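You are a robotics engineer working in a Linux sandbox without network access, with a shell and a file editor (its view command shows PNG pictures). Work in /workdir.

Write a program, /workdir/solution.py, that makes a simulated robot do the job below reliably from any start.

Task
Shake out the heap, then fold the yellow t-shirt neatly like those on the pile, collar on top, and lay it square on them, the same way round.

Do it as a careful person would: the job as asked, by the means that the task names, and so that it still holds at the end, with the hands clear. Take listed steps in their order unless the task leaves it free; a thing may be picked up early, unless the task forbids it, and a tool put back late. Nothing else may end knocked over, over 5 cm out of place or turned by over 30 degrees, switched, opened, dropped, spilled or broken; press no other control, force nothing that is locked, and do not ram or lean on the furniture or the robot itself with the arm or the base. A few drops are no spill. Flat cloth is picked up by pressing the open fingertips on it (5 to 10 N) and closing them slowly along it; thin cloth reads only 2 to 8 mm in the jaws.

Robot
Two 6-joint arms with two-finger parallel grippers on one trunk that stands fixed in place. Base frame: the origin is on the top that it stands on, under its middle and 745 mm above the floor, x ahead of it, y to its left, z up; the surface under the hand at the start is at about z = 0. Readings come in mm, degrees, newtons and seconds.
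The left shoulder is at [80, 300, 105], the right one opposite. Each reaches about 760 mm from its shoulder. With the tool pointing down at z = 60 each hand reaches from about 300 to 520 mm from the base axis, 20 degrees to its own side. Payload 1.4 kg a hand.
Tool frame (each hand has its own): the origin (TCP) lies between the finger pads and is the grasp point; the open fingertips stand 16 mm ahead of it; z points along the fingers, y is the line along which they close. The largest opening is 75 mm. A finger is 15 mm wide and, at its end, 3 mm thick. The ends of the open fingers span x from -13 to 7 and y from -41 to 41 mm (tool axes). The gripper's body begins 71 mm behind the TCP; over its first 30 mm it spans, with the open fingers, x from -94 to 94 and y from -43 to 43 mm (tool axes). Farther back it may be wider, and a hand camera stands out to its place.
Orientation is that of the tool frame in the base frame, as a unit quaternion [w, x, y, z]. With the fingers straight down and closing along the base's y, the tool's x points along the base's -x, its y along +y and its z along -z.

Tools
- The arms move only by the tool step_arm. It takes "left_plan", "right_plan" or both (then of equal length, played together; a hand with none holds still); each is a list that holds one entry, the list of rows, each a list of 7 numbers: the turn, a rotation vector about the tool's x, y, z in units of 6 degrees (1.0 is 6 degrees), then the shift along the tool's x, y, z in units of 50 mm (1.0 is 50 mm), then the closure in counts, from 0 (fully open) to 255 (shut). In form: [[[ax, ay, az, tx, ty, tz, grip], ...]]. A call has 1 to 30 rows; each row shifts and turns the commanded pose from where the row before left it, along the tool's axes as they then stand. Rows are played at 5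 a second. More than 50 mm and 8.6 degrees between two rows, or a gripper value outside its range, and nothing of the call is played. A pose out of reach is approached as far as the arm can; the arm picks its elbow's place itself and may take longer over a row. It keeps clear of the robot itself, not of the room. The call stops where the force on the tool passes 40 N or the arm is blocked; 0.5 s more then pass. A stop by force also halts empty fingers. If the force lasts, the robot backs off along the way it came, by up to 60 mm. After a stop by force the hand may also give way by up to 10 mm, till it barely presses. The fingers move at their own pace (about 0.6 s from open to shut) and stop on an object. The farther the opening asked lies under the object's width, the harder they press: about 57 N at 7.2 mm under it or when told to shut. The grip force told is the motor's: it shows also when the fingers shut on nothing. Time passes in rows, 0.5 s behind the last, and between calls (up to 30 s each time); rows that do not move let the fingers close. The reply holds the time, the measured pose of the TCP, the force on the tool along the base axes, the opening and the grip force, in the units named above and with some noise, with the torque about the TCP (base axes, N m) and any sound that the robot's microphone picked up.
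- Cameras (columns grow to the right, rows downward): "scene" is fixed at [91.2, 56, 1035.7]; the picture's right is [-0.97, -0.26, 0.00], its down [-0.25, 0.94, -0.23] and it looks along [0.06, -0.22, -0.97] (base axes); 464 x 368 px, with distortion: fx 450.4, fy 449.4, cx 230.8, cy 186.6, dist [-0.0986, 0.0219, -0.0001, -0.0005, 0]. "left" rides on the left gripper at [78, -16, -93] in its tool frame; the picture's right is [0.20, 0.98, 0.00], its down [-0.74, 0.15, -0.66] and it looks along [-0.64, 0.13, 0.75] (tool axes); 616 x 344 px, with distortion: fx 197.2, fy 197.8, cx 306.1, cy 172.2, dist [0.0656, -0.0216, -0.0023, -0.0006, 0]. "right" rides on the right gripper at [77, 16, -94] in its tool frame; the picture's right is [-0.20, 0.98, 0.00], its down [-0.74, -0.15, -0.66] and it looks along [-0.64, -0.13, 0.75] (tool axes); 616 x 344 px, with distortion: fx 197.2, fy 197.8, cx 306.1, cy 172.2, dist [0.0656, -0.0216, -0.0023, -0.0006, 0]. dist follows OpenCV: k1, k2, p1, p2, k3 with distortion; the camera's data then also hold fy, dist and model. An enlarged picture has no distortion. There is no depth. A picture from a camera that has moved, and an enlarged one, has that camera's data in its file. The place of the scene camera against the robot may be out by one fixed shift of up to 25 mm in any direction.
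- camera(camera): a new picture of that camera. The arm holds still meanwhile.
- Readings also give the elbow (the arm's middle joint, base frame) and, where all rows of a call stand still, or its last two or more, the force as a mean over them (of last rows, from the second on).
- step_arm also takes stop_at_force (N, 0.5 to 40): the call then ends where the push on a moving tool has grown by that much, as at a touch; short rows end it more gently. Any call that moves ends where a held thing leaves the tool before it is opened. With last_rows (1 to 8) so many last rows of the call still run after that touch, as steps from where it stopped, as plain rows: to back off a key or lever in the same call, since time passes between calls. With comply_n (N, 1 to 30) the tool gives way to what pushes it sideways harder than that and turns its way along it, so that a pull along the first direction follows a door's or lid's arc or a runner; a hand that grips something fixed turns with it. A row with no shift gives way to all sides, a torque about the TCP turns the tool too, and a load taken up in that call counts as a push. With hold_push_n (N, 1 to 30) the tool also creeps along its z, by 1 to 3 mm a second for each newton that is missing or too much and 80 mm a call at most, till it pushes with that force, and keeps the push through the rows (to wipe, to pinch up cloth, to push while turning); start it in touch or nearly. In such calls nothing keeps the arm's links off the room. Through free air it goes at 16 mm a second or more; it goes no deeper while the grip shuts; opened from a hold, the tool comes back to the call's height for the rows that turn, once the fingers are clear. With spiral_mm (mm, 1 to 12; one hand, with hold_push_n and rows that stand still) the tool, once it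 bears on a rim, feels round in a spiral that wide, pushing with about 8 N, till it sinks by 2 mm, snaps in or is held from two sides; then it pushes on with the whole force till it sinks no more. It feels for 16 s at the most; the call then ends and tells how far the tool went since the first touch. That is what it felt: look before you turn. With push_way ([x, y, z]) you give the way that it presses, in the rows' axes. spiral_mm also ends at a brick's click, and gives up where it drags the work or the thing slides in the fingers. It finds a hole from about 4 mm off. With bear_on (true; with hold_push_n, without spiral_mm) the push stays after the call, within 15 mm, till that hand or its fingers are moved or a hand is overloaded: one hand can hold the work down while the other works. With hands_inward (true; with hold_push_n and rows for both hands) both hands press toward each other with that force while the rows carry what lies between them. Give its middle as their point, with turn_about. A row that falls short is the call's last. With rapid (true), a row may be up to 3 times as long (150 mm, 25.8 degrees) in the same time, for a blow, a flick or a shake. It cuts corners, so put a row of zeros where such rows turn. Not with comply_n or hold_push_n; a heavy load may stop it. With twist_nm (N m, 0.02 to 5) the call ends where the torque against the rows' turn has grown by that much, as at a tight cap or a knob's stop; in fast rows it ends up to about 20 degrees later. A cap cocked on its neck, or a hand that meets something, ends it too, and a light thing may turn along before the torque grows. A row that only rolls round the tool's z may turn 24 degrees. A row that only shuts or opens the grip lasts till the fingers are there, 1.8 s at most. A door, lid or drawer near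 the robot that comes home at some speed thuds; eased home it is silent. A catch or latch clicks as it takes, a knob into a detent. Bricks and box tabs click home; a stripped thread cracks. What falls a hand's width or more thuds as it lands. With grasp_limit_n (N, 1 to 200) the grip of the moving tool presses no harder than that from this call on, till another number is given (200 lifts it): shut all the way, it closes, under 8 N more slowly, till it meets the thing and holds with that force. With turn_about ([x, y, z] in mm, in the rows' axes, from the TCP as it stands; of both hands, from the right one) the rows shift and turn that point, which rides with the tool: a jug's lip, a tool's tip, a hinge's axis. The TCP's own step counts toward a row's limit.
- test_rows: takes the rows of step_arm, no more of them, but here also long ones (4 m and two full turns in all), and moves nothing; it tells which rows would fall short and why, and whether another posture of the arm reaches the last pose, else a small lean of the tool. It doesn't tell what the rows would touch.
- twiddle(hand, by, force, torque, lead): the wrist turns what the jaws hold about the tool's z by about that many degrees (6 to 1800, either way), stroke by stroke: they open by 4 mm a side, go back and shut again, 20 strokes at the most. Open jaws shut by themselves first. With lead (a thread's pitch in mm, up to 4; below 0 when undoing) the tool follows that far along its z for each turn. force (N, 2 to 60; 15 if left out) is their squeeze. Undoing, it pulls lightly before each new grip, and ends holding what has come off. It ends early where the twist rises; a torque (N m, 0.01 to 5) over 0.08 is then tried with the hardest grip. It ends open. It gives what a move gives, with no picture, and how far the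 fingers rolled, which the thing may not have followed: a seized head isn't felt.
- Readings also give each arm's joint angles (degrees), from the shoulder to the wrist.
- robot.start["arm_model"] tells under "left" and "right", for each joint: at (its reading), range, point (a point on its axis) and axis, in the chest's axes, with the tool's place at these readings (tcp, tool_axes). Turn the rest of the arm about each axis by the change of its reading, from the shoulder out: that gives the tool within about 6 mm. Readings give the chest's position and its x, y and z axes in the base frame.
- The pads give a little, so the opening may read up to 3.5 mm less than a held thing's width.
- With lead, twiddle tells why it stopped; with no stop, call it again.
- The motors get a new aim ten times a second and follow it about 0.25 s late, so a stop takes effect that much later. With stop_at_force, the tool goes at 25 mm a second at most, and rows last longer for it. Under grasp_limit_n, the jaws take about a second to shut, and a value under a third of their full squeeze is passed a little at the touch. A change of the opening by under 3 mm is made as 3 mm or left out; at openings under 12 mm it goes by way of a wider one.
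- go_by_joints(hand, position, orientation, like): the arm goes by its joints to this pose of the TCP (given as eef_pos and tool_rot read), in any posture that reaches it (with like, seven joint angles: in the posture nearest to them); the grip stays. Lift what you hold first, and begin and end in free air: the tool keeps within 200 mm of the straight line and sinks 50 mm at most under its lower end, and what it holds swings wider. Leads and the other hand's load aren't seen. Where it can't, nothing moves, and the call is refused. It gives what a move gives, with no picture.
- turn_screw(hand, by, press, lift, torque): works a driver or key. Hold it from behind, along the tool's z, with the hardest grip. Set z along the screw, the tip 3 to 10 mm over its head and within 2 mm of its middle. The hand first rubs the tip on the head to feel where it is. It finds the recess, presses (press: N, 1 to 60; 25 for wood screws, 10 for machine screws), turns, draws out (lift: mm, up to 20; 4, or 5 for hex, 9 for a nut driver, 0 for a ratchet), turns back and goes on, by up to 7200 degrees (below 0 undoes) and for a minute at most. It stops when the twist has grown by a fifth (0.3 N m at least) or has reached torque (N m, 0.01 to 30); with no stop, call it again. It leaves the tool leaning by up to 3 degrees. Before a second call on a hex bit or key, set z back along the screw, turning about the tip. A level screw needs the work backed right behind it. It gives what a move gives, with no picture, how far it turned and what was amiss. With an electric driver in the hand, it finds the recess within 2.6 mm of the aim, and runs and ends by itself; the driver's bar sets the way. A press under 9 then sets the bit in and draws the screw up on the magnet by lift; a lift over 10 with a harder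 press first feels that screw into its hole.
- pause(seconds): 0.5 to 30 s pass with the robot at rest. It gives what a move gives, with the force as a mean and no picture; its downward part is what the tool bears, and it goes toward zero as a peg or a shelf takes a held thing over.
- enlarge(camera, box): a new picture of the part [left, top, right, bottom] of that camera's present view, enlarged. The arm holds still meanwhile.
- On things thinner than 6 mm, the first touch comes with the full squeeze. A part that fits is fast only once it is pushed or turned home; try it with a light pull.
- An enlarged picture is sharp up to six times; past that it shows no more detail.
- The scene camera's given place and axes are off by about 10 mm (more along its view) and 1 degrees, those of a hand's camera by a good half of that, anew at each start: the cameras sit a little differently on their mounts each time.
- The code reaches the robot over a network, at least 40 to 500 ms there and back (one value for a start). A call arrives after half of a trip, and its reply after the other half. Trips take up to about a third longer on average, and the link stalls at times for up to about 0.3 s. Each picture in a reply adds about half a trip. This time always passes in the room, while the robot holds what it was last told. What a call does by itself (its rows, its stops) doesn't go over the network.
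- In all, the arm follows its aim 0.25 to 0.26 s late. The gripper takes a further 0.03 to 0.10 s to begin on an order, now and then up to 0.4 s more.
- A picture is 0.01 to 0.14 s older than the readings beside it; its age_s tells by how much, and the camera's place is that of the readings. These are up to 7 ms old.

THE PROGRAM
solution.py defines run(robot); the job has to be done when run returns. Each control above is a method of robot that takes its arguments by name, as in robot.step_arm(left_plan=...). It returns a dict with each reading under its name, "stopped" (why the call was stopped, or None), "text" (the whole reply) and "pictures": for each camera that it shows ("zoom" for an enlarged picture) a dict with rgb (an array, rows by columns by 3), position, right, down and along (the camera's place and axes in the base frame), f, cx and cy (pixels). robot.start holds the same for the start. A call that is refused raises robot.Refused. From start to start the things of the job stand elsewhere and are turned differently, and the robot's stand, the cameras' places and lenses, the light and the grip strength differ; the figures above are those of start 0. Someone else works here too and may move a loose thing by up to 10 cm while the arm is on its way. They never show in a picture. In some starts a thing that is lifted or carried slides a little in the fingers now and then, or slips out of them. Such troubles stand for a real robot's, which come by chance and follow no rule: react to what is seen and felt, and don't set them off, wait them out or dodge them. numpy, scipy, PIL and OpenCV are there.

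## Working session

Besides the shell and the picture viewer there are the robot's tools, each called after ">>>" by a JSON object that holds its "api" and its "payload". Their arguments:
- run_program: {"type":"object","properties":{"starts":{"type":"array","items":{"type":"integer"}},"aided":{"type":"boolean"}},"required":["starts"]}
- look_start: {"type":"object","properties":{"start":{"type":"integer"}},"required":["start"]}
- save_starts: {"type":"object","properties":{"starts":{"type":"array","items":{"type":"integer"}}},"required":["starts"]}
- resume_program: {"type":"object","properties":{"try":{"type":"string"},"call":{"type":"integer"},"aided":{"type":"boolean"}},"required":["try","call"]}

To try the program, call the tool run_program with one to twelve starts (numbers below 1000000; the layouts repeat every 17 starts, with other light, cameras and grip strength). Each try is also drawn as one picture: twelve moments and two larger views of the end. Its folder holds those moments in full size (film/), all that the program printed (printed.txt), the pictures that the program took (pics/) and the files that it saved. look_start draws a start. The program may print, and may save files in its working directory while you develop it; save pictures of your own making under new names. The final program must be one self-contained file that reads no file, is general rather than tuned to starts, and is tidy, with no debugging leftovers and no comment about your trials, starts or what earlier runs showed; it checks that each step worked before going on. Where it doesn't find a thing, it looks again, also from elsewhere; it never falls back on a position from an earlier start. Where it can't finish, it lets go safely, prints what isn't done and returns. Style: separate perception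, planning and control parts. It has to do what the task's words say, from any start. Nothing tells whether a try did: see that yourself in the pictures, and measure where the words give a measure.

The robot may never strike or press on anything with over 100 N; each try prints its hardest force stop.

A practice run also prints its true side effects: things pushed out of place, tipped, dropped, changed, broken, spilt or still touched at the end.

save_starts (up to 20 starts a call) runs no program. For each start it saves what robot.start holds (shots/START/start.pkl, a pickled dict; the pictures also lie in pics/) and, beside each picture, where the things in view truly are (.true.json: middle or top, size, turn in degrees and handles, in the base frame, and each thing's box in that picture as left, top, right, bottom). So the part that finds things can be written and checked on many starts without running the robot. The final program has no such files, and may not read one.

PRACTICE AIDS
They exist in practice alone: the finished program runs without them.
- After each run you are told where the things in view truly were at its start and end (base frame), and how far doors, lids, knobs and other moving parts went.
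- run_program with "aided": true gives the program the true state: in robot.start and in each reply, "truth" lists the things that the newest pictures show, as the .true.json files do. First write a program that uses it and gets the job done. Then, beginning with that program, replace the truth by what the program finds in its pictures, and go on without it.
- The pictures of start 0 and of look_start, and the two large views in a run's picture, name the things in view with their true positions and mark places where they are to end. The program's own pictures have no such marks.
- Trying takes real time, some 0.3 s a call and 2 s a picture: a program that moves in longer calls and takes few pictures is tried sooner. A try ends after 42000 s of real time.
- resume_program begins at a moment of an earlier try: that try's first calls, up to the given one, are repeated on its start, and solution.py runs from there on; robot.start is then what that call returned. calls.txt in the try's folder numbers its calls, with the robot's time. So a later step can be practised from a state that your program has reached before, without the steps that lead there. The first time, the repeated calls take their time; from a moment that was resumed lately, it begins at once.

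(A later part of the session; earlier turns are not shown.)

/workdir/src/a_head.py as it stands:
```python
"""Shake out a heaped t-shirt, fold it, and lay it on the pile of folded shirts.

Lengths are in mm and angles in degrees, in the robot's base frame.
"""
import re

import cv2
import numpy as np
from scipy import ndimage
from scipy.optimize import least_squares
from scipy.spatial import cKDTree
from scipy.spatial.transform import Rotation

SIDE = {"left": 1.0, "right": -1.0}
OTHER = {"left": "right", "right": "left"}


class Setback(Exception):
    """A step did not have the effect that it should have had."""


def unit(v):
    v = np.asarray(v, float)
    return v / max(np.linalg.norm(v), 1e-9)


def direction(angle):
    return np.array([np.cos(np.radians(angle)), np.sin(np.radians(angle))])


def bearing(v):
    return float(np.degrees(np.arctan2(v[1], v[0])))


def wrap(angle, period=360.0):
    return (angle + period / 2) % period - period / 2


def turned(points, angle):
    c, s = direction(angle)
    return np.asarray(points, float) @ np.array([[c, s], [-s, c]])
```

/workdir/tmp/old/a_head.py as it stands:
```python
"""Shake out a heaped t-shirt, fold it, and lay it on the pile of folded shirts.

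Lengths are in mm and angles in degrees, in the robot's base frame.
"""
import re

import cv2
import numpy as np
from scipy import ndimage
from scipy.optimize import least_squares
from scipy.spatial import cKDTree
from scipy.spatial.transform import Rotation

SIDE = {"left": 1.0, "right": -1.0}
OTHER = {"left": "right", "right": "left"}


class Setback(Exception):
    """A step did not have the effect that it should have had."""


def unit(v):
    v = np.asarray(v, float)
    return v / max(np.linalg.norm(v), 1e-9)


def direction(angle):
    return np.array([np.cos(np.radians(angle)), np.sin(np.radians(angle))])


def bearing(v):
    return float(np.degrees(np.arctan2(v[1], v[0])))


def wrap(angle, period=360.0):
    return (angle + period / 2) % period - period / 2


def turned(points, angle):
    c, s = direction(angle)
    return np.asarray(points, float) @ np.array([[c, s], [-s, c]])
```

```bash
cd /workdir && cat src/c_reach.py src/d_calib.py
```

```text
from a_head import *
# =============================================================================
# Planning: the arms' reach and paths
# =============================================================================
# A pose is (x, y, z, spin, lean_x, lean_y): the tool points down, is spun about the
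# vertical, and is then leant so that the fingers point towards (lean_x, lean_y).

UPPER_ARM, FOREARM, FOREARM_OFFSET, WRIST_LINK = 264.0, 245.0, 60.0, 74.0
TOOL_LENGTH, TOOL_OFFSET, FINGERTIP = 166.3, 44.0, 16.0
SHOULDER_HEIGHT, SHOULDER_OFFSET = 105.0, 20.0
JOINT_LIMITS = np.array([[-140.0, -60.0, 0.0, -85.5, -78.0, -115.0], [140.0, 115.0, 170.0, 85.5, 78.0, 115.0]])
UP = np.array([0.0, 0.0, 1.0, 0.0, 0.0, 0.0])
LEAN_STEP = 6.0
LEANS = np.stack(np.meshgrid(*[np.arange(-120.0, 121.0, LEAN_STEP)] * 2, indexing="ij"), -1)


def foot(hand):
    return np.array([60.0, 300.0 * SIDE[hand]])


def pose(xy, z, spin, tilt=0.0):
    """A pose whose fingers close along a level line, tilted about that line."""
    return np.array([xy[0], xy[1], z, spin, *(tilt * direction(spin))])


def tool_axes(poses):
    poses = np.asarray(poses, float)
    flat = poses.reshape(-1, 6)
    spin = np.radians(flat[:, 3])
    down = np.zeros((len(flat), 3, 3))
    down[:, 0, 0], down[:, 1, 0] = -np.cos(spin), -np.sin(spin)
    down[:, 0, 1], down[:, 1, 1] = -np.sin(spin), np.cos(spin)
    down[:, 2, 2] = -1.0
    lean = Rotation.from_rotvec(np.c_[flat[:, 5], -flat[:, 4], np.zeros(len(flat))], degrees=True)
    return (lean.as_matrix() @ down).reshape(poses.shape[:-1] + (3, 3))


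def on_tips(poses):
    """The poses moved back so that the fingertips, not the TCP, are at their points."""
    poses = np.array(poses, float)
    axes = tool_axes(poses)
    poses[..., :3] -= FINGERTIP * axes[..., 2]
    poses[..., 2] += 5.5 * abs(axes[..., 2, 0])
    return poses


def tips_of(poses):
    return poses[..., :3] + FINGERTIP * tool_axes(poses)[..., 2]


def pose_from_axes(position, axes, near_spin):
    lean = unit(axes[:2, 2]) * np.degrees(np.arccos(np.clip(-axes[2, 2], -1, 1)))
    down = Rotation.from_rotvec([-lean[1], lean[0], 0.0], degrees=True).as_matrix() @ axes
    return np.array([*position, near_spin + wrap(bearing(-down[:2, 0]) - near_spin), *lean])


def dot(a, b):
    return np.einsum("...i,...i", a, b)


def arm_plane(swing):
    """The level directions along and across the arm, and a function for the directions in its plane."""
    out = np.stack([np.cos(swing), np.sin(swing), np.zeros_like(swing)], -1)
    across = np.stack([-out[..., 1], out[..., 0], out[..., 2]], -1)
    return out, across, lambda angle: np.sin(angle)[..., None] * out + np.cos(angle)[..., None] * UP[:3]


def joint_angles(hand, tcp, axes):
    """Inverse kinematics: the six joint angles in radians, and the room left to full stretch and to the arm's axis."""
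    x, y, z = axes[..., 0], axes[..., 1], axes[..., 2]
    rel = tcp - TOOL_OFFSET * x - TOOL_LENGTH * z - [*foot(hand), SHOULDER_HEIGHT]
    swing = np.arctan2(rel[..., 1], rel[..., 0])
    out, across, ray = arm_plane(swing)
    pitch = np.arctan2(-z[..., 2], dot(z, out))
    radius = np.hypot(rel[..., 0], rel[..., 1])
    r, h = radius - SHOULDER_OFFSET - WRIST_LINK * np.cos(pitch), rel[..., 2] + WRIST_LINK * np.sin(pitch)
    span, fore = np.hypot(r, h), np.hypot(FOREARM, FOREARM_OFFSET)
    bend = np.arccos(np.clip((span**2 - UPPER_ARM**2 - fore**2) / (2 * UPPER_ARM * fore), -1, 1))
    shoulder = np.arctan2(r, h) - np.arctan2(fore * np.sin(bend), UPPER_ARM + fore * np.cos(bend))
    elbow = bend + np.arctan2(FOREARM_OFFSET, FOREARM)
    back = ray(pitch)
    angles = [swing, shoulder, elbow, pitch - shoulder - elbow + np.pi / 2, np.arcsin(np.clip(dot(z, across), -1, 1)),
              np.arctan2(dot(y, back), -dot(x, back))]
    return np.stack(angles, -1), np.minimum((UPPER_ARM + fore - 5 - span) / 2, (radius - 70) / 4)


def linkage(hand, angles):
    """Forward kinematics: the TCP, the tool's axes, and the centres of balls that cover the arm."""
    swing, shoulder, elbow, nod, yaw, roll = np.moveaxis(angles, -1, 0)
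    out, across, ray = arm_plane(swing)
    base = np.array([*foot(hand), SHOULDER_HEIGHT])
    joint = base + SHOULDER_OFFSET * out + UPPER_ARM * ray(shoulder)
    along, ahead, back = ray(shoulder + elbow), ray(shoulder + elbow + nod), ray(shoulder + elbow + nod - np.pi / 2)
    bar = joint + FOREARM_OFFSET * ray(shoulder + elbow - np.pi / 2)
    wrist = bar + FOREARM * along + WRIST_LINK * ahead
    yaw, roll = yaw[..., None], roll[..., None]
    z, aside = np.cos(yaw) * ahead + np.sin(yaw) * across, np.cos(yaw) * across - np.sin(yaw) * ahead
    x, y = np.sin(roll) * aside - np.cos(roll) * back, np.cos(roll) * aside + np.sin(roll) * back
    tcp = wrist + TOOL_OFFSET * x + TOOL_LENGTH * z
    balls = [joint, bar + 54 * along, bar + 140 * along, bar + FOREARM * along, wrist + 65 * back, wrist,
             tcp - TOOL_OFFSET * x - 100 * z, tcp + 78 * x - 16 * SIDE[hand] * y - 93 * z, tcp - 20 * x - 45 * z,
             (base + joint) / 2]
    return tcp, np.stack([x, y, z], -1), np.stack(balls, -2)


def offset_tool(hand, tcp, axes, offsets):
    """Where the tool is when each joint is turned on by its offset."""
    angles = joint_angles(hand, tcp, axes)[0]
    moved, turned_axes, _ = linkage(hand, angles + offsets)
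    return tcp + moved - linkage(hand, angles)[0], turned_axes


BALL_RADII = np.array([50.0, 48.0, 42.0, 48.0, 44.0, 40.0, 58.0, 20.0, 38.0, 48.0])
ARM_GAP = 20.0
HAND_BALLS, HAND_RADII = slice(6, 9), np.array([60.0, 18.0, 55.0])


def resample(path, ticks):
    return np.stack([np.interp(ticks, np.arange(len(path)), column) for column in path.T], 1)


class Cell:
    """The space that the arms keep to: off the wall ahead, the mast, and the wall and shelf at the sides."""
    FRONT, BACK, FLANK = 630.0, -170.0, 425.0
    EAVES, HEADROOM = 188.0, np.array([400.0, 388.0, 378.0, 372.0, 362.0, 362.0, 345.0, 380.0, 365.0, 400.0])

    def __init__(self):
        self.open_side = 0.0
        self.offsets = {hand: np.zeros(6) for hand in SIDE}

    def clearance(self, hand, balls):
        x, y, z = balls[..., 0], balls[..., 1], balls[..., 2]
        aside = np.where(y * self.open_side > 0, 0.0, abs(y)) + BALL_RADII
        room = np.minimum.reduce([
            self.FRONT - x - BALL_RADII, x - BALL_RADII - self.BACK, self.FLANK - aside,
            np.maximum(self.EAVES - aside, self.HEADROOM - z), np.hypot(x, y) - BALL_RADII - 35.0, z - BALL_RADII + 8.0])
        grip = balls[..., HAND_BALLS, :]
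        x, y, z = grip[..., 0], grip[..., 1], grip[..., 2]
        base = np.array([*foot(hand), 105.0])
        upper = balls[..., :1, :] - base
        share = np.clip(((grip - base) * upper).sum(-1) / (upper**2).sum(-1), 0, 1)
        beyond_plate = np.maximum(abs(np.stack([x, abs(y), z], -1) - [60.0, 300.0, 0.0]) - [36.0, 100.0, 20.0], 0)
        own = np.minimum.reduce([
            np.linalg.norm(grip - base - share[..., None] * upper, axis=-1) - 72.0,
            np.hypot(np.hypot(x - 60.0, abs(y) - 300.0), np.maximum(z - 105.0, 0)) - 76.0,
            np.linalg.norm(beyond_plate, axis=-1) - 38.0,
            np.hypot(np.maximum(np.hypot(x, y) - 55.0, 0), np.maximum(z - 30.0, 0)) - 35.0]) - HAND_RADII
        return np.minimum(room.min(-1), own.min(-1))

    def strain(self, hand, poses, other=None):
        """0 where a pose is comfortable, 1 at the edge of what is allowed, and more beyond it."""
        angles, room = joint_angles(hand, poses[..., :3], tool_axes(poses))
        motors = np.degrees(angles - self.offsets[hand])
        room = np.minimum(room, np.minimum(motors - JOINT_LIMITS[0], JOINT_LIMITS[1] - motors).min(-1))
        balls = linkage(hand, angles)[2]
        gap = self.clearance(hand, balls)
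        if other is not None:
            centres, radii = other
            square = ((balls**2).sum(-1)[..., None] + (centres**2).sum(-1)[..., None, :]
                      - 2 * balls @ np.swapaxes(centres, -1, -2))
            between = np.sqrt(np.maximum(square, 0)) - BALL_RADII[:, None] - radii
            gap = np.minimum(gap, between.min((-1, -2)) - ARM_GAP)
        return np.maximum(np.maximum(1 - room / 5.0, 1 - gap / 10.0), 0.0)

    @staticmethod
    def obstacle(hand, poses):
        return linkage(hand, joint_angles(hand, poses[..., :3], tool_axes(poses))[0])[2], BALL_RADII

    def choices(self, hand, tip, spin, slack, either_way=True, lean=(0.0, 0.0), rise=70.0):
        """Poses with the fingertips at a point and level with each other, and their costs, cheapest first."""
        heading = bearing(tip[:2] - foot(hand))
        spins = [heading + wrap(spin + half - heading) for half in (0, 180)] if either_way else [spin]
        grid = np.array([(base + miss, tilt, miss) for base in spins for miss in np.linspace(-slack, slack, 9)
                         for tilt in range(-48, 57, 8)])
        poses = on_tips(np.c_[np.tile(tip, (len(grid), 1)), grid[:, 0], (grid[:, 1] * direction(grid[:, 0])).T])
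        strain = self.strain(hand, poses)
        cost = (4 * strain**2 + 1.5 * np.minimum(self.strain(hand, poses + rise * UP), 1) + (grid[:, 2] / 25)**2
                + ((poses[:, 4:] - lean)**2).sum(1) / 40**2 + ((grid[:, 0] - heading) / 110)**2)
        order = [k for k in np.argsort(cost) if strain[k] < 0.85 and abs(grid[k, 0] - heading) < 160]
        return poses[order], cost[order]

    def matches(self, choices, now):
        """Ways to pick one pose for each hand with the arms clear of each other, as (cost, poses), cheapest first."""
        both = {hand: choices.get(hand, (now[hand][None], np.zeros(1))) for hand in SIDE}
        (lefts, left_cost), (rights, right_cost) = both["left"], both["right"]
        if not len(lefts) or not len(rights):
            return []
        a, b = self.obstacle("left", lefts)[0], self.obstacle("right", rights)[0]
        gap = np.array([(np.linalg.norm(one[:, None, None] - b, axis=-1) - BALL_RADII[:, None, None] - BALL_RADII).min((0, 2))
                        for one in a])
        cost = np.where(gap > ARM_GAP + 4, left_cost[:, None] + right_cost + np.maximum(2 - gap / 25, 0), np.inf)
        best = zip(*np.unravel_index(np.argsort(cost, axis=None)[:40], cost.shape))
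        return [(cost[i, j], {hand: both[hand][0][k] for hand, k in (("left", i), ("right", j)) if hand in choices})
                for i, j in best if np.isfinite(cost[i, j])]

    def lean_path(self, hand, path, firm, other):
        """Leans the tool along a path as little as is needed; `firm` marks poses to be kept as they are."""
        if self.strain(hand, path, other).max() < 0.7:
            return path
        shape = LEANS.shape[:2]
        effort = (LEANS**2).sum(-1) / 900.0
        steps = [(i, j) for i in (-1, 0, 1) for j in (-1, 0, 1)]
        pinned = np.flatnonzero(firm)
        total, trace = np.zeros(shape), []
        for k, p in enumerate(path):
            trial = np.broadcast_to(p, shape + (6,)).copy()
            trial[..., 4:] += LEANS
            usable = abs(LEANS).max(-1) <= LEAN_STEP * abs(pinned - k).min()
            usable &= (np.linalg.norm(trial[..., 4:], axis=-1) < 112) & (trial[..., 4:] @ unit(p[:2] - foot(hand)) > -45)
            usable |= effort == 0
            strain = self.strain(hand, trial[usable], (other[0][k], other[1]))
            cost = np.full(shape, 1e9)
            cost[usable] = effort[usable] + 10 * strain**2 + 300 * np.maximum(strain - 0.8, 0)
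            padded = np.pad(total, 1, constant_values=1e12)
            options = np.stack([padded[1 + i:1 + i + shape[0], 1 + j:1 + j + shape[1]] + 1.0 * (i * i + j * j)
                                for i, j in steps])
            trace.append(options.argmin(0))
            total = cost + options.min(0)
        node, leans = np.unravel_index(total.argmin(), shape), []
        for came in trace[::-1]:
            leans.append(LEANS[node])
            node = tuple(np.add(node, steps[came[node]]))
        rough, smooth = path.copy(), path.copy()
        rough[:, 4:] += leans[::-1]
        smooth[:, 4:] += ndimage.gaussian_filter1d(np.array(leans[::-1]), 1.2, axis=0, mode="nearest")
        fine = (self.strain(hand, smooth, other) < np.maximum(self.strain(hand, rough, other), 0.8)) & ~firm
        return np.where(fine[:, None], smooth, rough)

    def worst_strain(self, now, paths):
        """The highest strain on the paths, not counting a strain that they start with and ease."""
        worst = 0.0
        for hand, path in paths.items():
            strain = self.strain(hand, path, self.obstacle(OTHER[hand], paths.get(OTHER[hand], now[OTHER[hand]])))
            eased = np.flatnonzero(strain <= 0.9)
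            worst = max(worst, strain[eased[0] if len(eased) else -1:].max(), 2 * (strain.max() - max(strain[0], 0.5)))
        return worst

    def plan(self, now, keys, firm_keys=(), step=16.0):
        """Fine paths through each moving hand's key poses, where the keys lie on them, and their worst strain."""
        keys = {hand: np.vstack([now[hand], *way]) for hand, way in keys.items()}
        counts = np.ceil(np.maximum(spacing(keys, step, step / 2), 1e-3))
        marks = np.r_[0, np.cumsum(counts)].astype(int)
        ticks = np.arange(marks[-1] + 1)
        firm = np.isin(ticks, [0, *marks[1:][list(firm_keys)]])
        paths = {hand: np.tile(now[hand], (len(ticks), 1)) for hand in SIDE}
        for hand, way in keys.items():
            paths[hand] = resample(way, np.interp(ticks, marks, np.arange(len(marks))))
        order = sorted(keys, key=lambda hand: SIDE[hand] * self.open_side)
        for hand in order:
            other = paths[OTHER[hand]]
            first_of_two = len(order) == 2 and hand == order[0]
            obstacle = (other[:, None, :3], np.array([55.0])) if first_of_two else self.obstacle(OTHER[hand], other)
            paths[hand] = self.lean_path(hand, paths[hand], firm, obstacle)
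        if len(order) == 2 and self.worst_strain(now, paths) > 1.0:
            for hand in order:
                paths[hand] = self.lean_path(hand, paths[hand], firm, self.obstacle(OTHER[hand], paths[OTHER[hand]]))
        paths = {hand: paths[hand] for hand in keys}
        return paths, marks, self.worst_strain(now, paths)

    def rows(self, now, keys, firm_keys, pace, turn_pace):
        """Clear paths with one pose a row, or None. `pace` is in mm a row: one value, or one for each key."""
        for step in (16.0, 7.0):
            paths, marks, strain = self.plan(now, keys, firm_keys, step)
            if strain <= 1.0:
                break
        else:
            return None
        for slowing in (1.0, 0.6, 0.35):
            ticks = [0.0]
            for first, last, speed in zip(marks, marks[1:], np.broadcast_to(pace, len(marks) - 1)):
                part = {hand: path[first:last + 1] for hand, path in paths.items()}
                length = np.r_[0, np.cumsum(spacing(part, speed, turn_pace) + 1e-9)] / slowing
                ticks += list(first + np.interp(np.linspace(0, length[-1], max(int(length[-1] + 0.95), 1) + 1)[1:],
                                                length, np.arange(len(length))))
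            coarse = {hand: resample(path, ticks) for hand, path in paths.items()}
            between = {hand: resample(path, np.arange(0, len(path) - 0.9, 0.25)) for hand, path in coarse.items()}
            if self.worst_strain(now, between) <= 1.1:
                return coarse
        return paths

    def hop(self, now, targets, height, detour):
        keys = {}
        for hand, target in targets.items():
            first, last = (p + max(height - p[2], 0.0) * UP for p in (now[hand], target))
            middle = (first + last) / 2
            middle[:2] += detour * ([420.0, 130.0 * SIDE[hand]] - middle[:2])
            keys[hand] = [first, middle, last, target]
        fresh = [k for k in range(4) if k == 3 or (detour or k != 1) and any(
            abs(way[k] - (way[3] if k else now[hand])).max() > 1 for hand, way in keys.items())]
        return self.rows(now, {hand: [way[k] for k in fresh] for hand, way in keys.items()}, [-1], 85.0, 20.0)

    def route(self, now, targets, height):
        """Legs that bring empty hands to their targets, together or one after the other, or None."""
        for level, detour in ((height, 0.0), (0.7 * height, 0.0), (height, 1.0), (0.7 * height, 0.7), (0.0, 0.0), (0.0, 0.7)):
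            paths = self.hop(now, targets, level, detour)
            if paths is not None:
                return [paths]
        for hand in targets if len(targets) == 2 else ():
            first = self.route(now, {hand: targets[hand]}, height)
            second = first and self.route({**now, hand: targets[hand]}, {OTHER[hand]: targets[OTHER[hand]]}, height)
            if second:
                return first + second
        return None


def spacing(paths, pace, turn_pace):
    """How many rows each step of these simultaneous paths takes."""
    steps = np.array([np.diff(path, axis=0) for path in paths.values()])
    return np.maximum(np.linalg.norm(steps[..., :3], axis=-1) / pace,
                      np.linalg.norm(steps[..., 3:], axis=-1) / turn_pace).max(0)
from b_sight import *
from c_reach import *
# =============================================================================
# Perception: calibration of the arms and the scene camera
# =============================================================================

SHUT_FINGERS = np.array([(x, side * y, z) for side in (-1, 1) for x, y, z in
                         ((7, 2.0, 16), (-5, 2.0, 16), (7, 10.0, -14), (-35, 3.0, -14))])


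def find_fingertips(zoom, tcp, axes):
    """The pixel where the shut fingers end, found by their sharp outline near the expected place, or None."""
    expected = zoom.pixels(tcp + FINGERTIP * axes[:, 2])
    corners = zoom.pixels(tcp + SHUT_FINGERS @ axes.T) - expected
    hull = cv2.convexHull(corners.astype(np.float32), returnPoints=False).ravel()
    light = np.log(zoom.rgb.max(-1).astype(np.float32) + 10)
    slope = np.stack(np.gradient(cv2.GaussianBlur(light, (0, 0), 1.3) - cv2.GaussianBlur(light, (0, 0), 4.0))[::-1], -1)
    edges = []
    for ends in zip(hull, np.roll(hull, -1)):
        front, rear = sorted(ends, key=lambda k: -SHUT_FINGERS[k, 2])
        edge = corners[rear] - corners[front]
        if SHUT_FINGERS[front, 2] > 0 and np.linalg.norm(edge) > 8:
            outward = turned(unit(edge), 90)
            outward *= np.sign(outward @ (corners[front] - corners.mean(0)))
            rise = np.pad(np.tanh(slope @ outward / 0.04), 250)
            lines = [250 + np.linspace(corners[front], corners[front] + turned(edge, swing), 12)[1:-1]
                     for swing in range(-9, 10, 3)]
            edges.append(np.max([np.mean([rise[v:v + zoom.size[1], u:u + zoom.size[0]] for u, v in line.round().astype(int)], 0)
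                                 for line in lines], 0))
    score = np.mean(edges, 0) + np.min(edges, 0)
    distance = np.linalg.norm(np.stack(np.indices(score.shape)[::-1], -1) - expected, axis=-1)
    score[distance > 75 * zoom.focal[0] / np.linalg.norm(tcp - zoom.position)] = 0
    return np.array(np.unravel_index(score.argmax(), score.shape)[::-1], float) if score.max() > 1.05 else None


def camera_correction(view, values):
    turn = Rotation.from_rotvec(values[:3], degrees=True).as_matrix()
    return turn, view.position - turn @ view.position + values[3:]


def fit_calibration(scene, sightings, touches):
    """Joint offsets and the scene camera's correction, from fingertips seen by it and from touches of the table."""

    def parts(values):
        return {"left": np.radians(values[:6]), "right": np.radians(values[6:12])}, camera_correction(scene, values[12:18])

    def misses(values):
        offsets, (turn, shift) = parts(values)
        found = []
        for hand, tool, ray in sightings:
            tcp, axes = offset_tool(hand, *tool, offsets[hand])
            found += list(np.cross(turn.T @ (tcp + FINGERTIP * axes[:, 2] - shift) - scene.position, unit(ray)) / 2.5)
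        for hand, tool in touches:
            tcp, axes = offset_tool(hand, *tool, offsets[hand])
            found.append((tcp[2] + FINGERTIP * axes[2, 2] - np.hypot(5.5 * axes[2, 0], 2.5 * axes[2, 1])) / 0.8)
        return np.array(found)

    def residuals(values):
        offsets = parts(values)[0]
        usual = []
        for hand in SIDE:
            poses = np.array([pose([x, y * SIDE[hand]], 60.0, 0.0) for x, y in ((300, 300), (430, 200), (300, 0))])
            usual += list((offset_tool(hand, poses[:, :3], tool_axes(poses), offsets[hand])[0] - poses[:, :3]).ravel() / 12.0)
        found = misses(values)
        tempered = np.sign(found) * 2 * np.sqrt(np.log1p(found**2 / 4))
        return np.r_[tempered if robust else found, usual, values[:12] / 3.0, values[12:15] / 1.0, values[15:] / 18.0]

    values = np.zeros(18)
    for robust in (False, True):
        values = least_squares(residuals, values, x_scale=[1.0] * 15 + [10.0] * 3).x
    return (*parts(values), misses(values))
```

```bash
cd /workdir && cat src/e_arms.py src/f_station.py src/h_moves.py src/dev.py
```

```text
from c_reach import *
# =============================================================================
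# Control: the arms
# =============================================================================

OPEN = 75.0


class Arms:
    """Keeps the commanded poses of both hands and plays planned paths."""

    def __init__(self, robot):
        self.robot = robot
        self.cell = Cell()
        self.reading = robot.start
        self.aim = {hand: self.read(hand) for hand in SIDE}
        self.now = {hand: self.true_pose(hand, self.aim[hand], 0.0) for hand in SIDE}
        self.opening = {hand: OPEN for hand in SIDE}

    def read(self, hand):
        """The TCP and the tool's axes as the motors tell them."""
        return (np.array(self.reading[hand + "_eef_pos"]),
                Rotation.from_quat(self.reading[hand + "_tool_rot"], scalar_first=True).as_matrix())

    def true_pose(self, hand, tool, near_spin):
        return pose_from_axes(*offset_tool(hand, *tool, self.cell.offsets[hand]), near_spin)

    def measured(self, hand):
        return self.true_pose(hand, self.read(hand), self.now[hand][3])

    def set_offsets(self, offsets):
        self.cell.offsets = offsets
        self.now = {hand: self.true_pose(hand, self.aim[hand], self.now[hand][3]) for hand in SIDE}

    def gap(self, hand):
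        return self.reading[hand + "_finger_gap"]

    def force(self, hand):
        return np.array(self.reading[hand + "_contact_force"])

    def move(self, keys, pace=70.0, firm=(), opening=None, turn_pace=20.0, **options):
        """Moves the hands through their key poses, `pace` mm a row."""
        paths = self.cell.rows(self.now, keys, firm, pace, turn_pace)
        if paths is None:
            raise Setback(f"no clear path for the {' and '.join(keys)} hand")
        self.play(paths, opening, **options)

    def play(self, paths, opening=None, **options):
        """Plays paths that begin at the present poses; `opening` gives a hand one opening, or one a row."""
        count = len(next(iter(paths.values()))) - 1
        gaps = {hand: np.broadcast_to((opening or {}).get(hand, self.opening[hand]), count) for hand in paths}
        done, restarts = 0, 0
        while done < count:
            part = {hand: np.vstack([self.now[hand], path[done + 1:done + 25]]) for hand, path in paths.items()}
            played, trouble = self.send(part, {hand: gaps[hand][done:done + 24] for hand in paths}, options)
            done += played
            if trouble and "left the tool" in trouble and restarts < 3:
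                restarts += 1
            elif trouble and "stop_at_force" in options:
                return
            elif trouble:
                raise Setback(trouble)

    def send(self, paths, gaps, options):
        """One call of step_arm: gives the number of rows that were played in full, and what cut it short."""
        cuts = np.ceil(spacing(paths, 140.0, 18.0) * 0.8 + 1e-6)
        for path in paths.values():
            turns = Rotation.from_matrix(tool_axes(path))
            cuts = np.maximum.reduce([cuts, np.ceil(np.degrees((turns[:-1].inv() * turns[1:]).magnitude()) / 23.5),
                                      np.ceil(np.linalg.norm(np.diff(path[:, :3], axis=0), axis=1) / 140.0)])
        cuts = cuts[np.cumsum(cuts) <= 30]
        ticks = np.interp(np.arange(cuts.sum() + 1), np.r_[0, np.cumsum(cuts)], np.arange(len(cuts) + 1))
        rows, aims = {}, {}
        for hand, path in paths.items():
            path = resample(path, ticks)
            points, axes = offset_tool(hand, path[:, :3], tool_axes(path), -self.cell.offsets[hand])
            points[0], axes[0] = self.aim[hand]
            aims[hand], turns = (points[-1], axes[-1]), Rotation.from_matrix(axes)
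            rows[hand] = np.c_[(turns[:-1].inv() * turns[1:]).as_rotvec(degrees=True) / 6.0,
                               turns[:-1].inv().apply(np.diff(points, axis=0)) / 50.0,
                               np.round(255 * (1 - np.clip(gaps[hand][ticks[:-1].astype(int)] / OPEN, 0, 1)))]
        every = np.vstack(list(rows.values()))
        if np.linalg.norm(every[:, :3], axis=1).max() > 1.42 or np.linalg.norm(every[:, 3:6], axis=1).max() > 0.99:
            options = dict(options, rapid=True)
        self.reading = self.robot.step_arm(**{hand + "_plan": [part.tolist()] for hand, part in rows.items()}, **options)
        short = [line for line in self.reading["text"].splitlines() if "out of reach" in line]
        trouble = self.reading["stopped"] or (short[0] if short else None)
        played = len(cuts)
        if trouble:
            row = re.search(r"row (\d+)", trouble)
            played = int(ticks[min(int(row.group(1)), len(ticks) - 1) - 1]) if row else played - 1
        for hand, path in paths.items():
            self.aim[hand] = self.read(hand) if trouble else aims[hand]
            self.now[hand] = self.measured(hand) if trouble else path[played].copy()
            self.opening[hand] = float(gaps[hand][min(played, len(cuts) - 1)])
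        return played, trouble

    def grip(self, opening, **options):
        self.play({hand: np.tile(self.now[hand], (2, 1)) for hand in opening}, opening, **options)
from d_calib import *
from e_arms import *
# =============================================================================
# Control: looking, calibrating, pinching and letting go
# =============================================================================

STIFFNESS = 3.5
SPOTS = ((385, 250, None), (370, 250, -90), (460, 240, 0), (470, 180, None), (430, 110, 80), (480, -40, -40),
         (320, -130, 30), (270, 30, -20), (380, 20, -90))


def park_pose(hand):
    return pose([450.0, 310.0 * SIDE[hand]], 120.0, 0.0, 68.0)


def showing_pose(cell, hand, tip, lean_bearing, camera, other):
    """A pose that shows the fingertips to the camera past the gripper's body, or None."""
    heading = bearing(tip[:2] - foot(hand))
    grid = np.array([(heading + spin, heading + way, size) for spin in range(-90, 91, 30) for way in range(-160, 161, 20)
                     for size in range(30, 81, 8)])
    poses = on_tips(np.c_[np.tile(tip, (len(grid), 1)), grid[:, 0], (grid[:, 2] * direction(grid[:, 1])).T])
    sight = np.einsum("nij,i->nj", tool_axes(poses), unit(camera - tip))
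    clear = np.degrees(np.arccos(-sight[:, 2])) > np.where(sight[:, 0] < -0.2, 62, 50)
    lowest = (cell.obstacle(hand, poses)[0][:, 3:8, 2] - BALL_RADII[3:8]).min(1)
    fine = clear & (lowest > tip[2] + 25) & (cell.strain(hand, poses, other) < 0.5)
    fine &= cell.strain(hand, poses - 65 * UP, other) < 0.5
    cost = grid[:, 2] / 20 + abs(grid[:, 1] - heading - lean_bearing) / 50 + abs(grid[:, 0] - heading) / 120
    return poses[fine][cost[fine].argmin()] if fine.any() else None


class Station:
    """The robot's senses and its basic moves."""

    def __init__(self, robot):
        self.robot = robot
        self.arms = Arms(robot)
        self.cell = self.arms.cell
        self.correction = (np.eye(3), np.zeros(3))

    def scene(self):
        return View(self.robot.camera(camera="scene")["pictures"]["scene"], *self.correction)

    def zoom(self, scene, middle, scale):
        half = scene.size / scale / 2
        middle = np.clip(middle, half, scene.size - half)
        box = [int(round(v)) for v in (*(middle - half), *(middle + half))]
        return View(self.robot.enlarge(camera="scene", box=box)["pictures"]["zoom"], *self.correction)

    def look(self, scale=3.2):
        """The shirt as it lies, from the scene picture and enlarged tiles of it."""
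        scene = self.scene()
        pixels = scene.pixels(np.pad(Cloth(TableMap([scene])).outline, ((0, 0), (0, 1))))
        low, high = np.maximum(pixels.min(0) - 6, 0), np.minimum(pixels.max(0) + 6, scene.size)
        counts = np.ceil((high - low) / (scene.size / scale - 3)).astype(int)
        tiles = [self.zoom(scene, low + (high - low) * (np.array(tile) + 0.5) / counts, scale) for tile in np.ndindex(*counts)]
        return Cloth(TableMap([scene, *tiles]))

    def travel(self, targets, height=130.0, opening=None):
        """Brings empty hands to new poses over the top of what lies on the table."""
        legs = self.cell.route(self.arms.now, targets, height)
        if legs is None:
            raise Setback(f"no clear path for the {' and '.join(targets)} hand")
        for paths in legs:
            self.arms.play(paths, opening)

    def park(self, hands=tuple(SIDE)):
        away = {hand: park_pose(hand) for hand in hands if abs(self.arms.now[hand] - park_pose(hand)).max() > 25}
        if away:
            self.travel(away)

    def touch_table(self, hand):
        """Lowers the shut fingers until they meet the table; gives the tool as the motors tell it there."""
        above = self.arms.now[hand] - (tips_of(self.arms.now[hand])[2] - 34) * UP
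        if self.arms.now[hand][2] > above[2] + 10:
            self.arms.move({hand: [above]}, pace=20.0, firm=[0])
        self.arms.play({hand: above - np.linspace(0, tips_of(above)[2] + 16, 12)[:, None] * UP}, stop_at_force=6)
        tcp, axes = self.arms.read(hand)
        felt = self.arms.reading["stopped"] and tcp[2] + FINGERTIP * axes[2, 2] < 30
        return (tcp, axes) if felt else None

    def calibrate(self):
        """Shows the fingertips to the scene camera and touches the table with them, clear of the shirt."""
        self.park()
        scene = self.scene()
        cloth = Cloth(TableMap([scene]))
        sightings, touches = [], []
        for hand, side in SIDE.items():
            other = self.cell.obstacle(OTHER[hand], self.arms.now[OTHER[hand]])
            for x, y, way in SPOTS:
                spot = np.array([x, y * side])
                bare = lookup(cloth.inside, spot) < -85
                tip = np.array([*spot, (36.0 if way is None else 70.0) if bare else 150.0])
                if way is None:
                    target = on_tips(pose(spot, tip[2], bearing(spot - foot(hand)), 6.0)) if bare else None
                else:
                    target = showing_pose(self.cell, hand, tip, way * side, scene.position, other)
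                if target is None:
                    continue
                balls = self.cell.obstacle(hand, target)[0]
                if bare and ((balls[:, 2] - BALL_RADII < 100) & (lookup(cloth.inside, balls) + BALL_RADII > -30)).any():
                    bare, tip[2], target = False, 150.0, target + (150.0 - tip[2]) * UP
                try:
                    self.travel({hand: target}, opening={hand: 0.0})
                    if way is not None and scene.shows(tip, 4):
                        tcp, axes = self.arms.read(hand)
                        zoom = self.zoom(scene, scene.pixels(tip), 4.5)
                        pixel = find_fingertips(zoom, tcp, axes)
                        self.robot.keep('tip', hand, zoom, (tcp, axes), pixel)  # DEV
                        if pixel is not None:
                            sightings.append((hand, (tcp, axes), zoom.rays(pixel)[0]))
                    tool = self.touch_table(hand) if bare else None
                    if tool is not None:
                        touches.append((hand, tool))
                except Setback:
                    self.robot.note('calib setback', hand, x, y)  # DEV
                    continue
            self.park([hand])
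        offsets, self.correction, misses = fit_calibration(scene, sightings, touches)
        self.robot.keep('calib', scene, sightings, touches)  # DEV
        self.robot.note('calib', len(sightings), len(touches), np.degrees(offsets['left']), np.degrees(offsets['right']), misses)  # DEV
        self.arms.set_offsets(offsets)

    def pinch(self, poses, opening, onward, press=11.0):
        """Presses the open fingertips on the cloth, closes them while sliding to where `onward` begins, and follows that."""
        arms = self.arms
        arms.play({hand: np.array([arms.now[hand], (arms.now[hand] + 2 * p) / 3, p + 8 * UP, p]) for hand, p in poses.items()},
                  opening)
        for _ in range(4):
            loose = [hand for hand in poses if arms.force(hand)[2] < 5]
            if loose:
                arms.play({hand: arms.now[hand] - np.array([[0], [3.0]]) * UP for hand in loose})
        paths, gaps = {}, {}
        for hand, p in poses.items():
            pressed = arms.now[hand] + (arms.force(hand)[2] - press) / STIFFNESS * UP
            slide = np.array([0.4, 0.65, 0.85, 1.0, 1.0, 1.0])[:, None] * (onward[hand][0] - p)
            paths[hand] = np.vstack([arms.now[hand], pressed + slide, onward[hand][1:]])
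            gaps[hand] = np.r_[opening[hand] * np.array([0.85, 0.62, 0.4, 0.18]), np.zeros(len(onward[hand]) + 1)]
        arms.play(paths, gaps)

    def let_go(self, hands, opening=40.0):
        arms = self.arms
        rise = self.cell.rows(arms.now, {hand: [arms.now[hand] + 45 * UP] for hand in hands}, (), 25.0, 20.0)
        rise = rise or {hand: arms.now[hand] + np.array([[0], [12], [25]]) * UP for hand in hands}
        arms.play({hand: np.vstack([path[0] + np.array([[0], [0.5], [1.0], [2.0]]) * UP, path[1:]])
                   for hand, path in rise.items()}, {hand: opening for hand in hands})
from f_station import *
from g_shirt import *
# =============================================================================
# Control: handling cloth
# =============================================================================

HANG_HEIGHT = 455.0


class Grip:
    """A pinch whose fingertips meet at `point`. With `sweep`, one finger stays there and the other comes from `outward`."""

    def __init__(self, point, outward, opening, sweep=True, slack=30.0, z=-2.0, lean=(0.0, 0.0)):
        self.point, self.outward, self.opening = np.asarray(point, float), unit(outward), opening
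        self.sweep, self.slack, self.z, self.lean = sweep, slack, z, lean

    def choices(self, cell, hand):
        return cell.choices(hand, np.array([*self.point, self.z]), bearing(self.outward) + 90, self.slack, lean=self.lean)

    def landing(self, closed):
        """The pose in which the open fingers come down, for a pose in which they end."""
        line = direction(closed[3] + 90)
        return closed + np.r_[self.sweep * self.opening / 2 * line * np.sign(line @ self.outward), np.zeros(4)]


def sequence(*stages):
    return {hand: [stage[hand] for stage in stages] for hand in stages[0]}


def holding(hand, xy, z, spin, under_shelf):
    """A pose for holding cloth: the higher and farther out it is, the more the tool leans."""
    heading, radius = bearing(xy - foot(hand)), np.linalg.norm(xy - foot(hand))
    lean = max(np.interp(z, [0, 150, 330, 460], [12, 45, 85, 100]), np.interp(radius, [440, 640], [0, 48]))
    if under_shelf:
        heading = np.interp(z, [200, 400], [heading, SIDE[hand] * np.interp(xy[1] * SIDE[hand], [-50, 115], [-15, 20])])
    roll = np.interp(z, [100, 350], [100, 70])
    return np.array([*xy, z, heading + np.clip(spin - heading, -roll, roll), *(lean * direction(heading))])


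class Handler:
    """Pinches cloth, and hangs, lays and carries it."""

    def __init__(self, station):
        self.station, self.arms, self.cell = station, station.arms, station.cell

    def take(self, grips, closed, onward):
        """Pinches and follows the paths `onward`; does nothing and says so if there is no way to the cloth."""
        landing = {hand: grips[hand].landing(closed[hand]) for hand in grips}
        for rise in (60, 40):
            up = self.cell.rows({**self.arms.now, **landing}, {hand: [p + rise * UP] for hand, p in landing.items()}, (), 80, 20)
            legs = up and self.cell.route(self.arms.now, {hand: up[hand][-1] for hand in grips}, 125)
            if legs:
                opening = {hand: grip.opening for hand, grip in grips.items()}
                self.station.robot.note('take', closed, {h: p[-1] for h, p in onward.items()})  # DEV
                for paths in legs:
                    self.arms.play(paths, opening)
                self.station.pinch(landing, opening, onward)
                return True
        return False

    def holds(self, hands):
        return min(self.arms.gap(hand) for hand in hands) > 0.4

    def pair(self, middle, z, span, spins, turn=0.0):
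        """Both hands `span` apart, side by side or turned about their middle."""
        return {hand: holding(hand, middle + side * span / 2 * direction(90 + turn), z, spins[hand] + turn,
                              side != self.cell.open_side) for hand, side in SIDE.items()}

    def aloft(self, x, z, span, spins, widest=0.0):
        return self.pair([x, self.cell.open_side * max(widest / 2 - 115, span / 2 - 105)], z, span, spins)

    def lift(self, grips, widest):
        """Takes the cloth in both hands, holds it up and pulls it taut; gives the span and the hands' spins."""
        turn = wrap(90 - bearing(grips["left"].point - grips["right"].point))
        options = []
        for cost, closed in self.cell.matches({hand: grips[hand].choices(self.cell, hand) for hand in SIDE}, self.arms.now):
            spins = {hand: np.clip(closed[hand][3] + turn, -35 * side - 85, -35 * side + 85) for hand, side in SIDE.items()}
            options.append((cost + sum(((spins[hand] - closed[hand][3] - turn) / 60)**2 for hand in SIDE), closed, spins))
        for _, closed, spins in sorted(options, key=lambda option: option[0])[::4]:
            span = max(np.linalg.norm(grips["left"].point - grips["right"].point) - 15, 185)
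            middle = (grips["left"].point + grips["right"].point) / 2
            raised = {hand: p + 55 * UP for hand, p in closed.items()}
            for x, z in ((470, 260), (400, 150)):
                between = self.pair([x, middle[1] / 2], z, span, spins, -turn / 3)
                onward = self.cell.rows(closed, sequence(raised, between, self.aloft(520, 330, span, spins),
                                                         self.aloft(550, HANG_HEIGHT, span, spins, widest)), (), 85, 22)
                if onward and self.take(grips, closed, onward):
                    if self.holds(SIDE):
                        self.arms.move(sequence(self.aloft(550, HANG_HEIGHT, widest, spins)), pace=10, stop_at_force=7)
                        span = np.linalg.norm(self.arms.measured("left")[:2] - self.arms.measured("right")[:2]) - 12
                    return span, spins
        raise Setback("no way to take the shirt in both hands")

    def lay(self, span, spins, length, near, shakes=2, pace=70.0):
        """Shakes cloth that hangs `length` from the hands, and lays it out by drawing the hands back to `near`."""
        first = [self.aloft(560, z, span, spins) for z in (max(length, 370), 460) * shakes]
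        first += [self.aloft(605, max(length + 30, 400), span, spins)]
        for x, y in near + np.array([[0, 0], [0, -20], [15, 0], [30, -10], [50, -20], [80, -20]]) * [1, self.cell.open_side]:
            course = [(605, length + 12), (555, length - 20), (min(x + 190, 480), 165), (x + 50, 55), (x, 20)]
            stages = [self.aloft(x, z, span, spins) if z > 295 else self.pair([x, y], z, span, spins) for x, z in course]
            paths = self.cell.rows(self.arms.now, sequence(*first, *stages), (), [120] * 2 * shakes + [25, 40, 35] + [pace] * 3, 24)
            if paths:
                return self.arms.play(paths)
        raise Setback("no way to lay the shirt down")

    def carry(self, moves, height, z=10.0, pace=40.0, tip_over=25.0):
        """Carries one or two pinches, each (grip, target), along an arc and lets go there."""
        options = []
        for hands in (("left", "right"), ("right", "left")):
            grips, targets = ({hand: move[k] for hand, move in zip(hands, moves)} for k in (0, 1))
            for cost, closed in self.cell.matches({hand: grips[hand].choices(self.cell, hand) for hand in grips},
                                                  self.arms.now)[::5]:
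                ends = self.cell.matches({hand: self.cell.choices(
                    hand, np.array([*targets[hand], z]), closed[hand][3], 24, False,
                    tip_over * unit(grips[hand].point - targets[hand])) for hand in grips}, self.arms.now)
                options += [(cost + more, grips, closed, end) for more, end in ends[:1]]
        for _, grips, closed, end in sorted(options, key=lambda option: option[0])[:6]:
            arc = [{hand: closed[hand] + share * (end[hand] - closed[hand]) + rise * height * UP for hand in grips}
                   for share, rise in ((0.1, 0.45), (0.38, 1.0), (0.62, 0.95), (0.9, 0.35), (1.0, 0.0))]
            onward = self.cell.rows({**self.arms.now, **closed}, sequence(*arc), [-1], pace, 15)
            if onward and self.take(grips, closed, onward):
                held = self.holds(grips)
                self.release(grips)
                return held
        raise Setback("no way to carry the cloth there")

    def release(self, hands, opening=36.0):
        self.station.let_go(hands, opening)
        self.station.park()
import os,time,json,pickle,sys,traceback
import numpy as np
np.set_printoptions(precision=1,suppress=True,linewidth=220)
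def start_no():
    import re
    return int(re.search(r'start(\d+)',os.getcwd()).group(1))
class Log:
    """wraps robot: logs every call to log.txt"""
    def __init__(s,robot):
        s._r=robot; s.start=robot.start; s.Refused=robot.Refused; s.t0=time.time(); s.n=0; s.f=open('log.txt','w'); s.truth=robot.start.get('truth'); s.recs=open('recs.pkl','wb')
    def note(s,*a):
        print('#',*a,file=s.f,flush=True)
    def keep(s,*a):
        with open('keep.pkl','ab') as f: pickle.dump((s.n,)+a,f)
    def show(s,name,rgb,marks=(),lines=()):
        import cv2
        im=np.ascontiguousarray(rgb[120:,420:1380][::-1,::-1,::-1]); cv2.imwrite(f'map_{s.n:03d}_{name}.png',im)
        with open('maps.pkl','ab') as f: pickle.dump((f'map_{s.n:03d}_{name}.png',marks,lines,s.truth),f)
    def __getattr__(s,name):
        fn=getattr(s._r,name)
        def call(**kw):
            r=fn(**kw); s.n+=1
            o=f"{s.n} {name} real={time.time()-s.t0:.0f} t={r.get('time_s')} "+' '.join(f'{k}={len(v[0]) if k.endswith("plan") else v}' for k,v in kw.items())
            for h in ('left','right'):
                if h+'_plan' in kw and h+'_eef_pos' in r:
                    o+=f" | {h[0]} {np.round(r[h+'_eef_pos'],1).tolist()} F={np.round(r[h+'_contact_force']).astype(int).tolist()} gap={r[h+'_finger_gap']}"
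            if r.get('stopped'): o+=' STOP '+r['stopped'][:90]
            ex=[l for l in r['text'].split('\n') if not l.startswith(('left_','right_','left joints','right joints','hardest','stops so','chest','time_s','taken','stopped')) and 'times' not in l]
            if ex: o+=' TEXT '+'; '.join(ex)
            if r.get('truth') and r.get('pictures'):
                s.truth=r['truth']
                for t in r['truth']:
                    if 'yellow' in t['name']: o+=f" TRUE own={np.array(t['own_corners']).astype(int).tolist()} neck={np.array(t['neck']).astype(int).tolist()} open={t['lies_open']} top={t['top_z']}"
            print(o,file=s.f,flush=True)
            pickle.dump((s.n,name,kw,{k:v for k,v in r.items() if k!='pictures'}),s.recs); s.recs.flush()
            return r
        return call
    def shirt(s):
        return [t for t in s.truth if 'yellow' in t['name']][0]
def guarded(fn):
    def run(robot):
        r=Log(robot)
        try: fn(r)
        except Exception: r.note(traceback.format_exc())
        print(' '*2500)
    return run
def stream(f):
    f=open(f,'rb'); o=[]
    while True:
        try:o.append(pickle.load(f))
        except EOFError: return o
```

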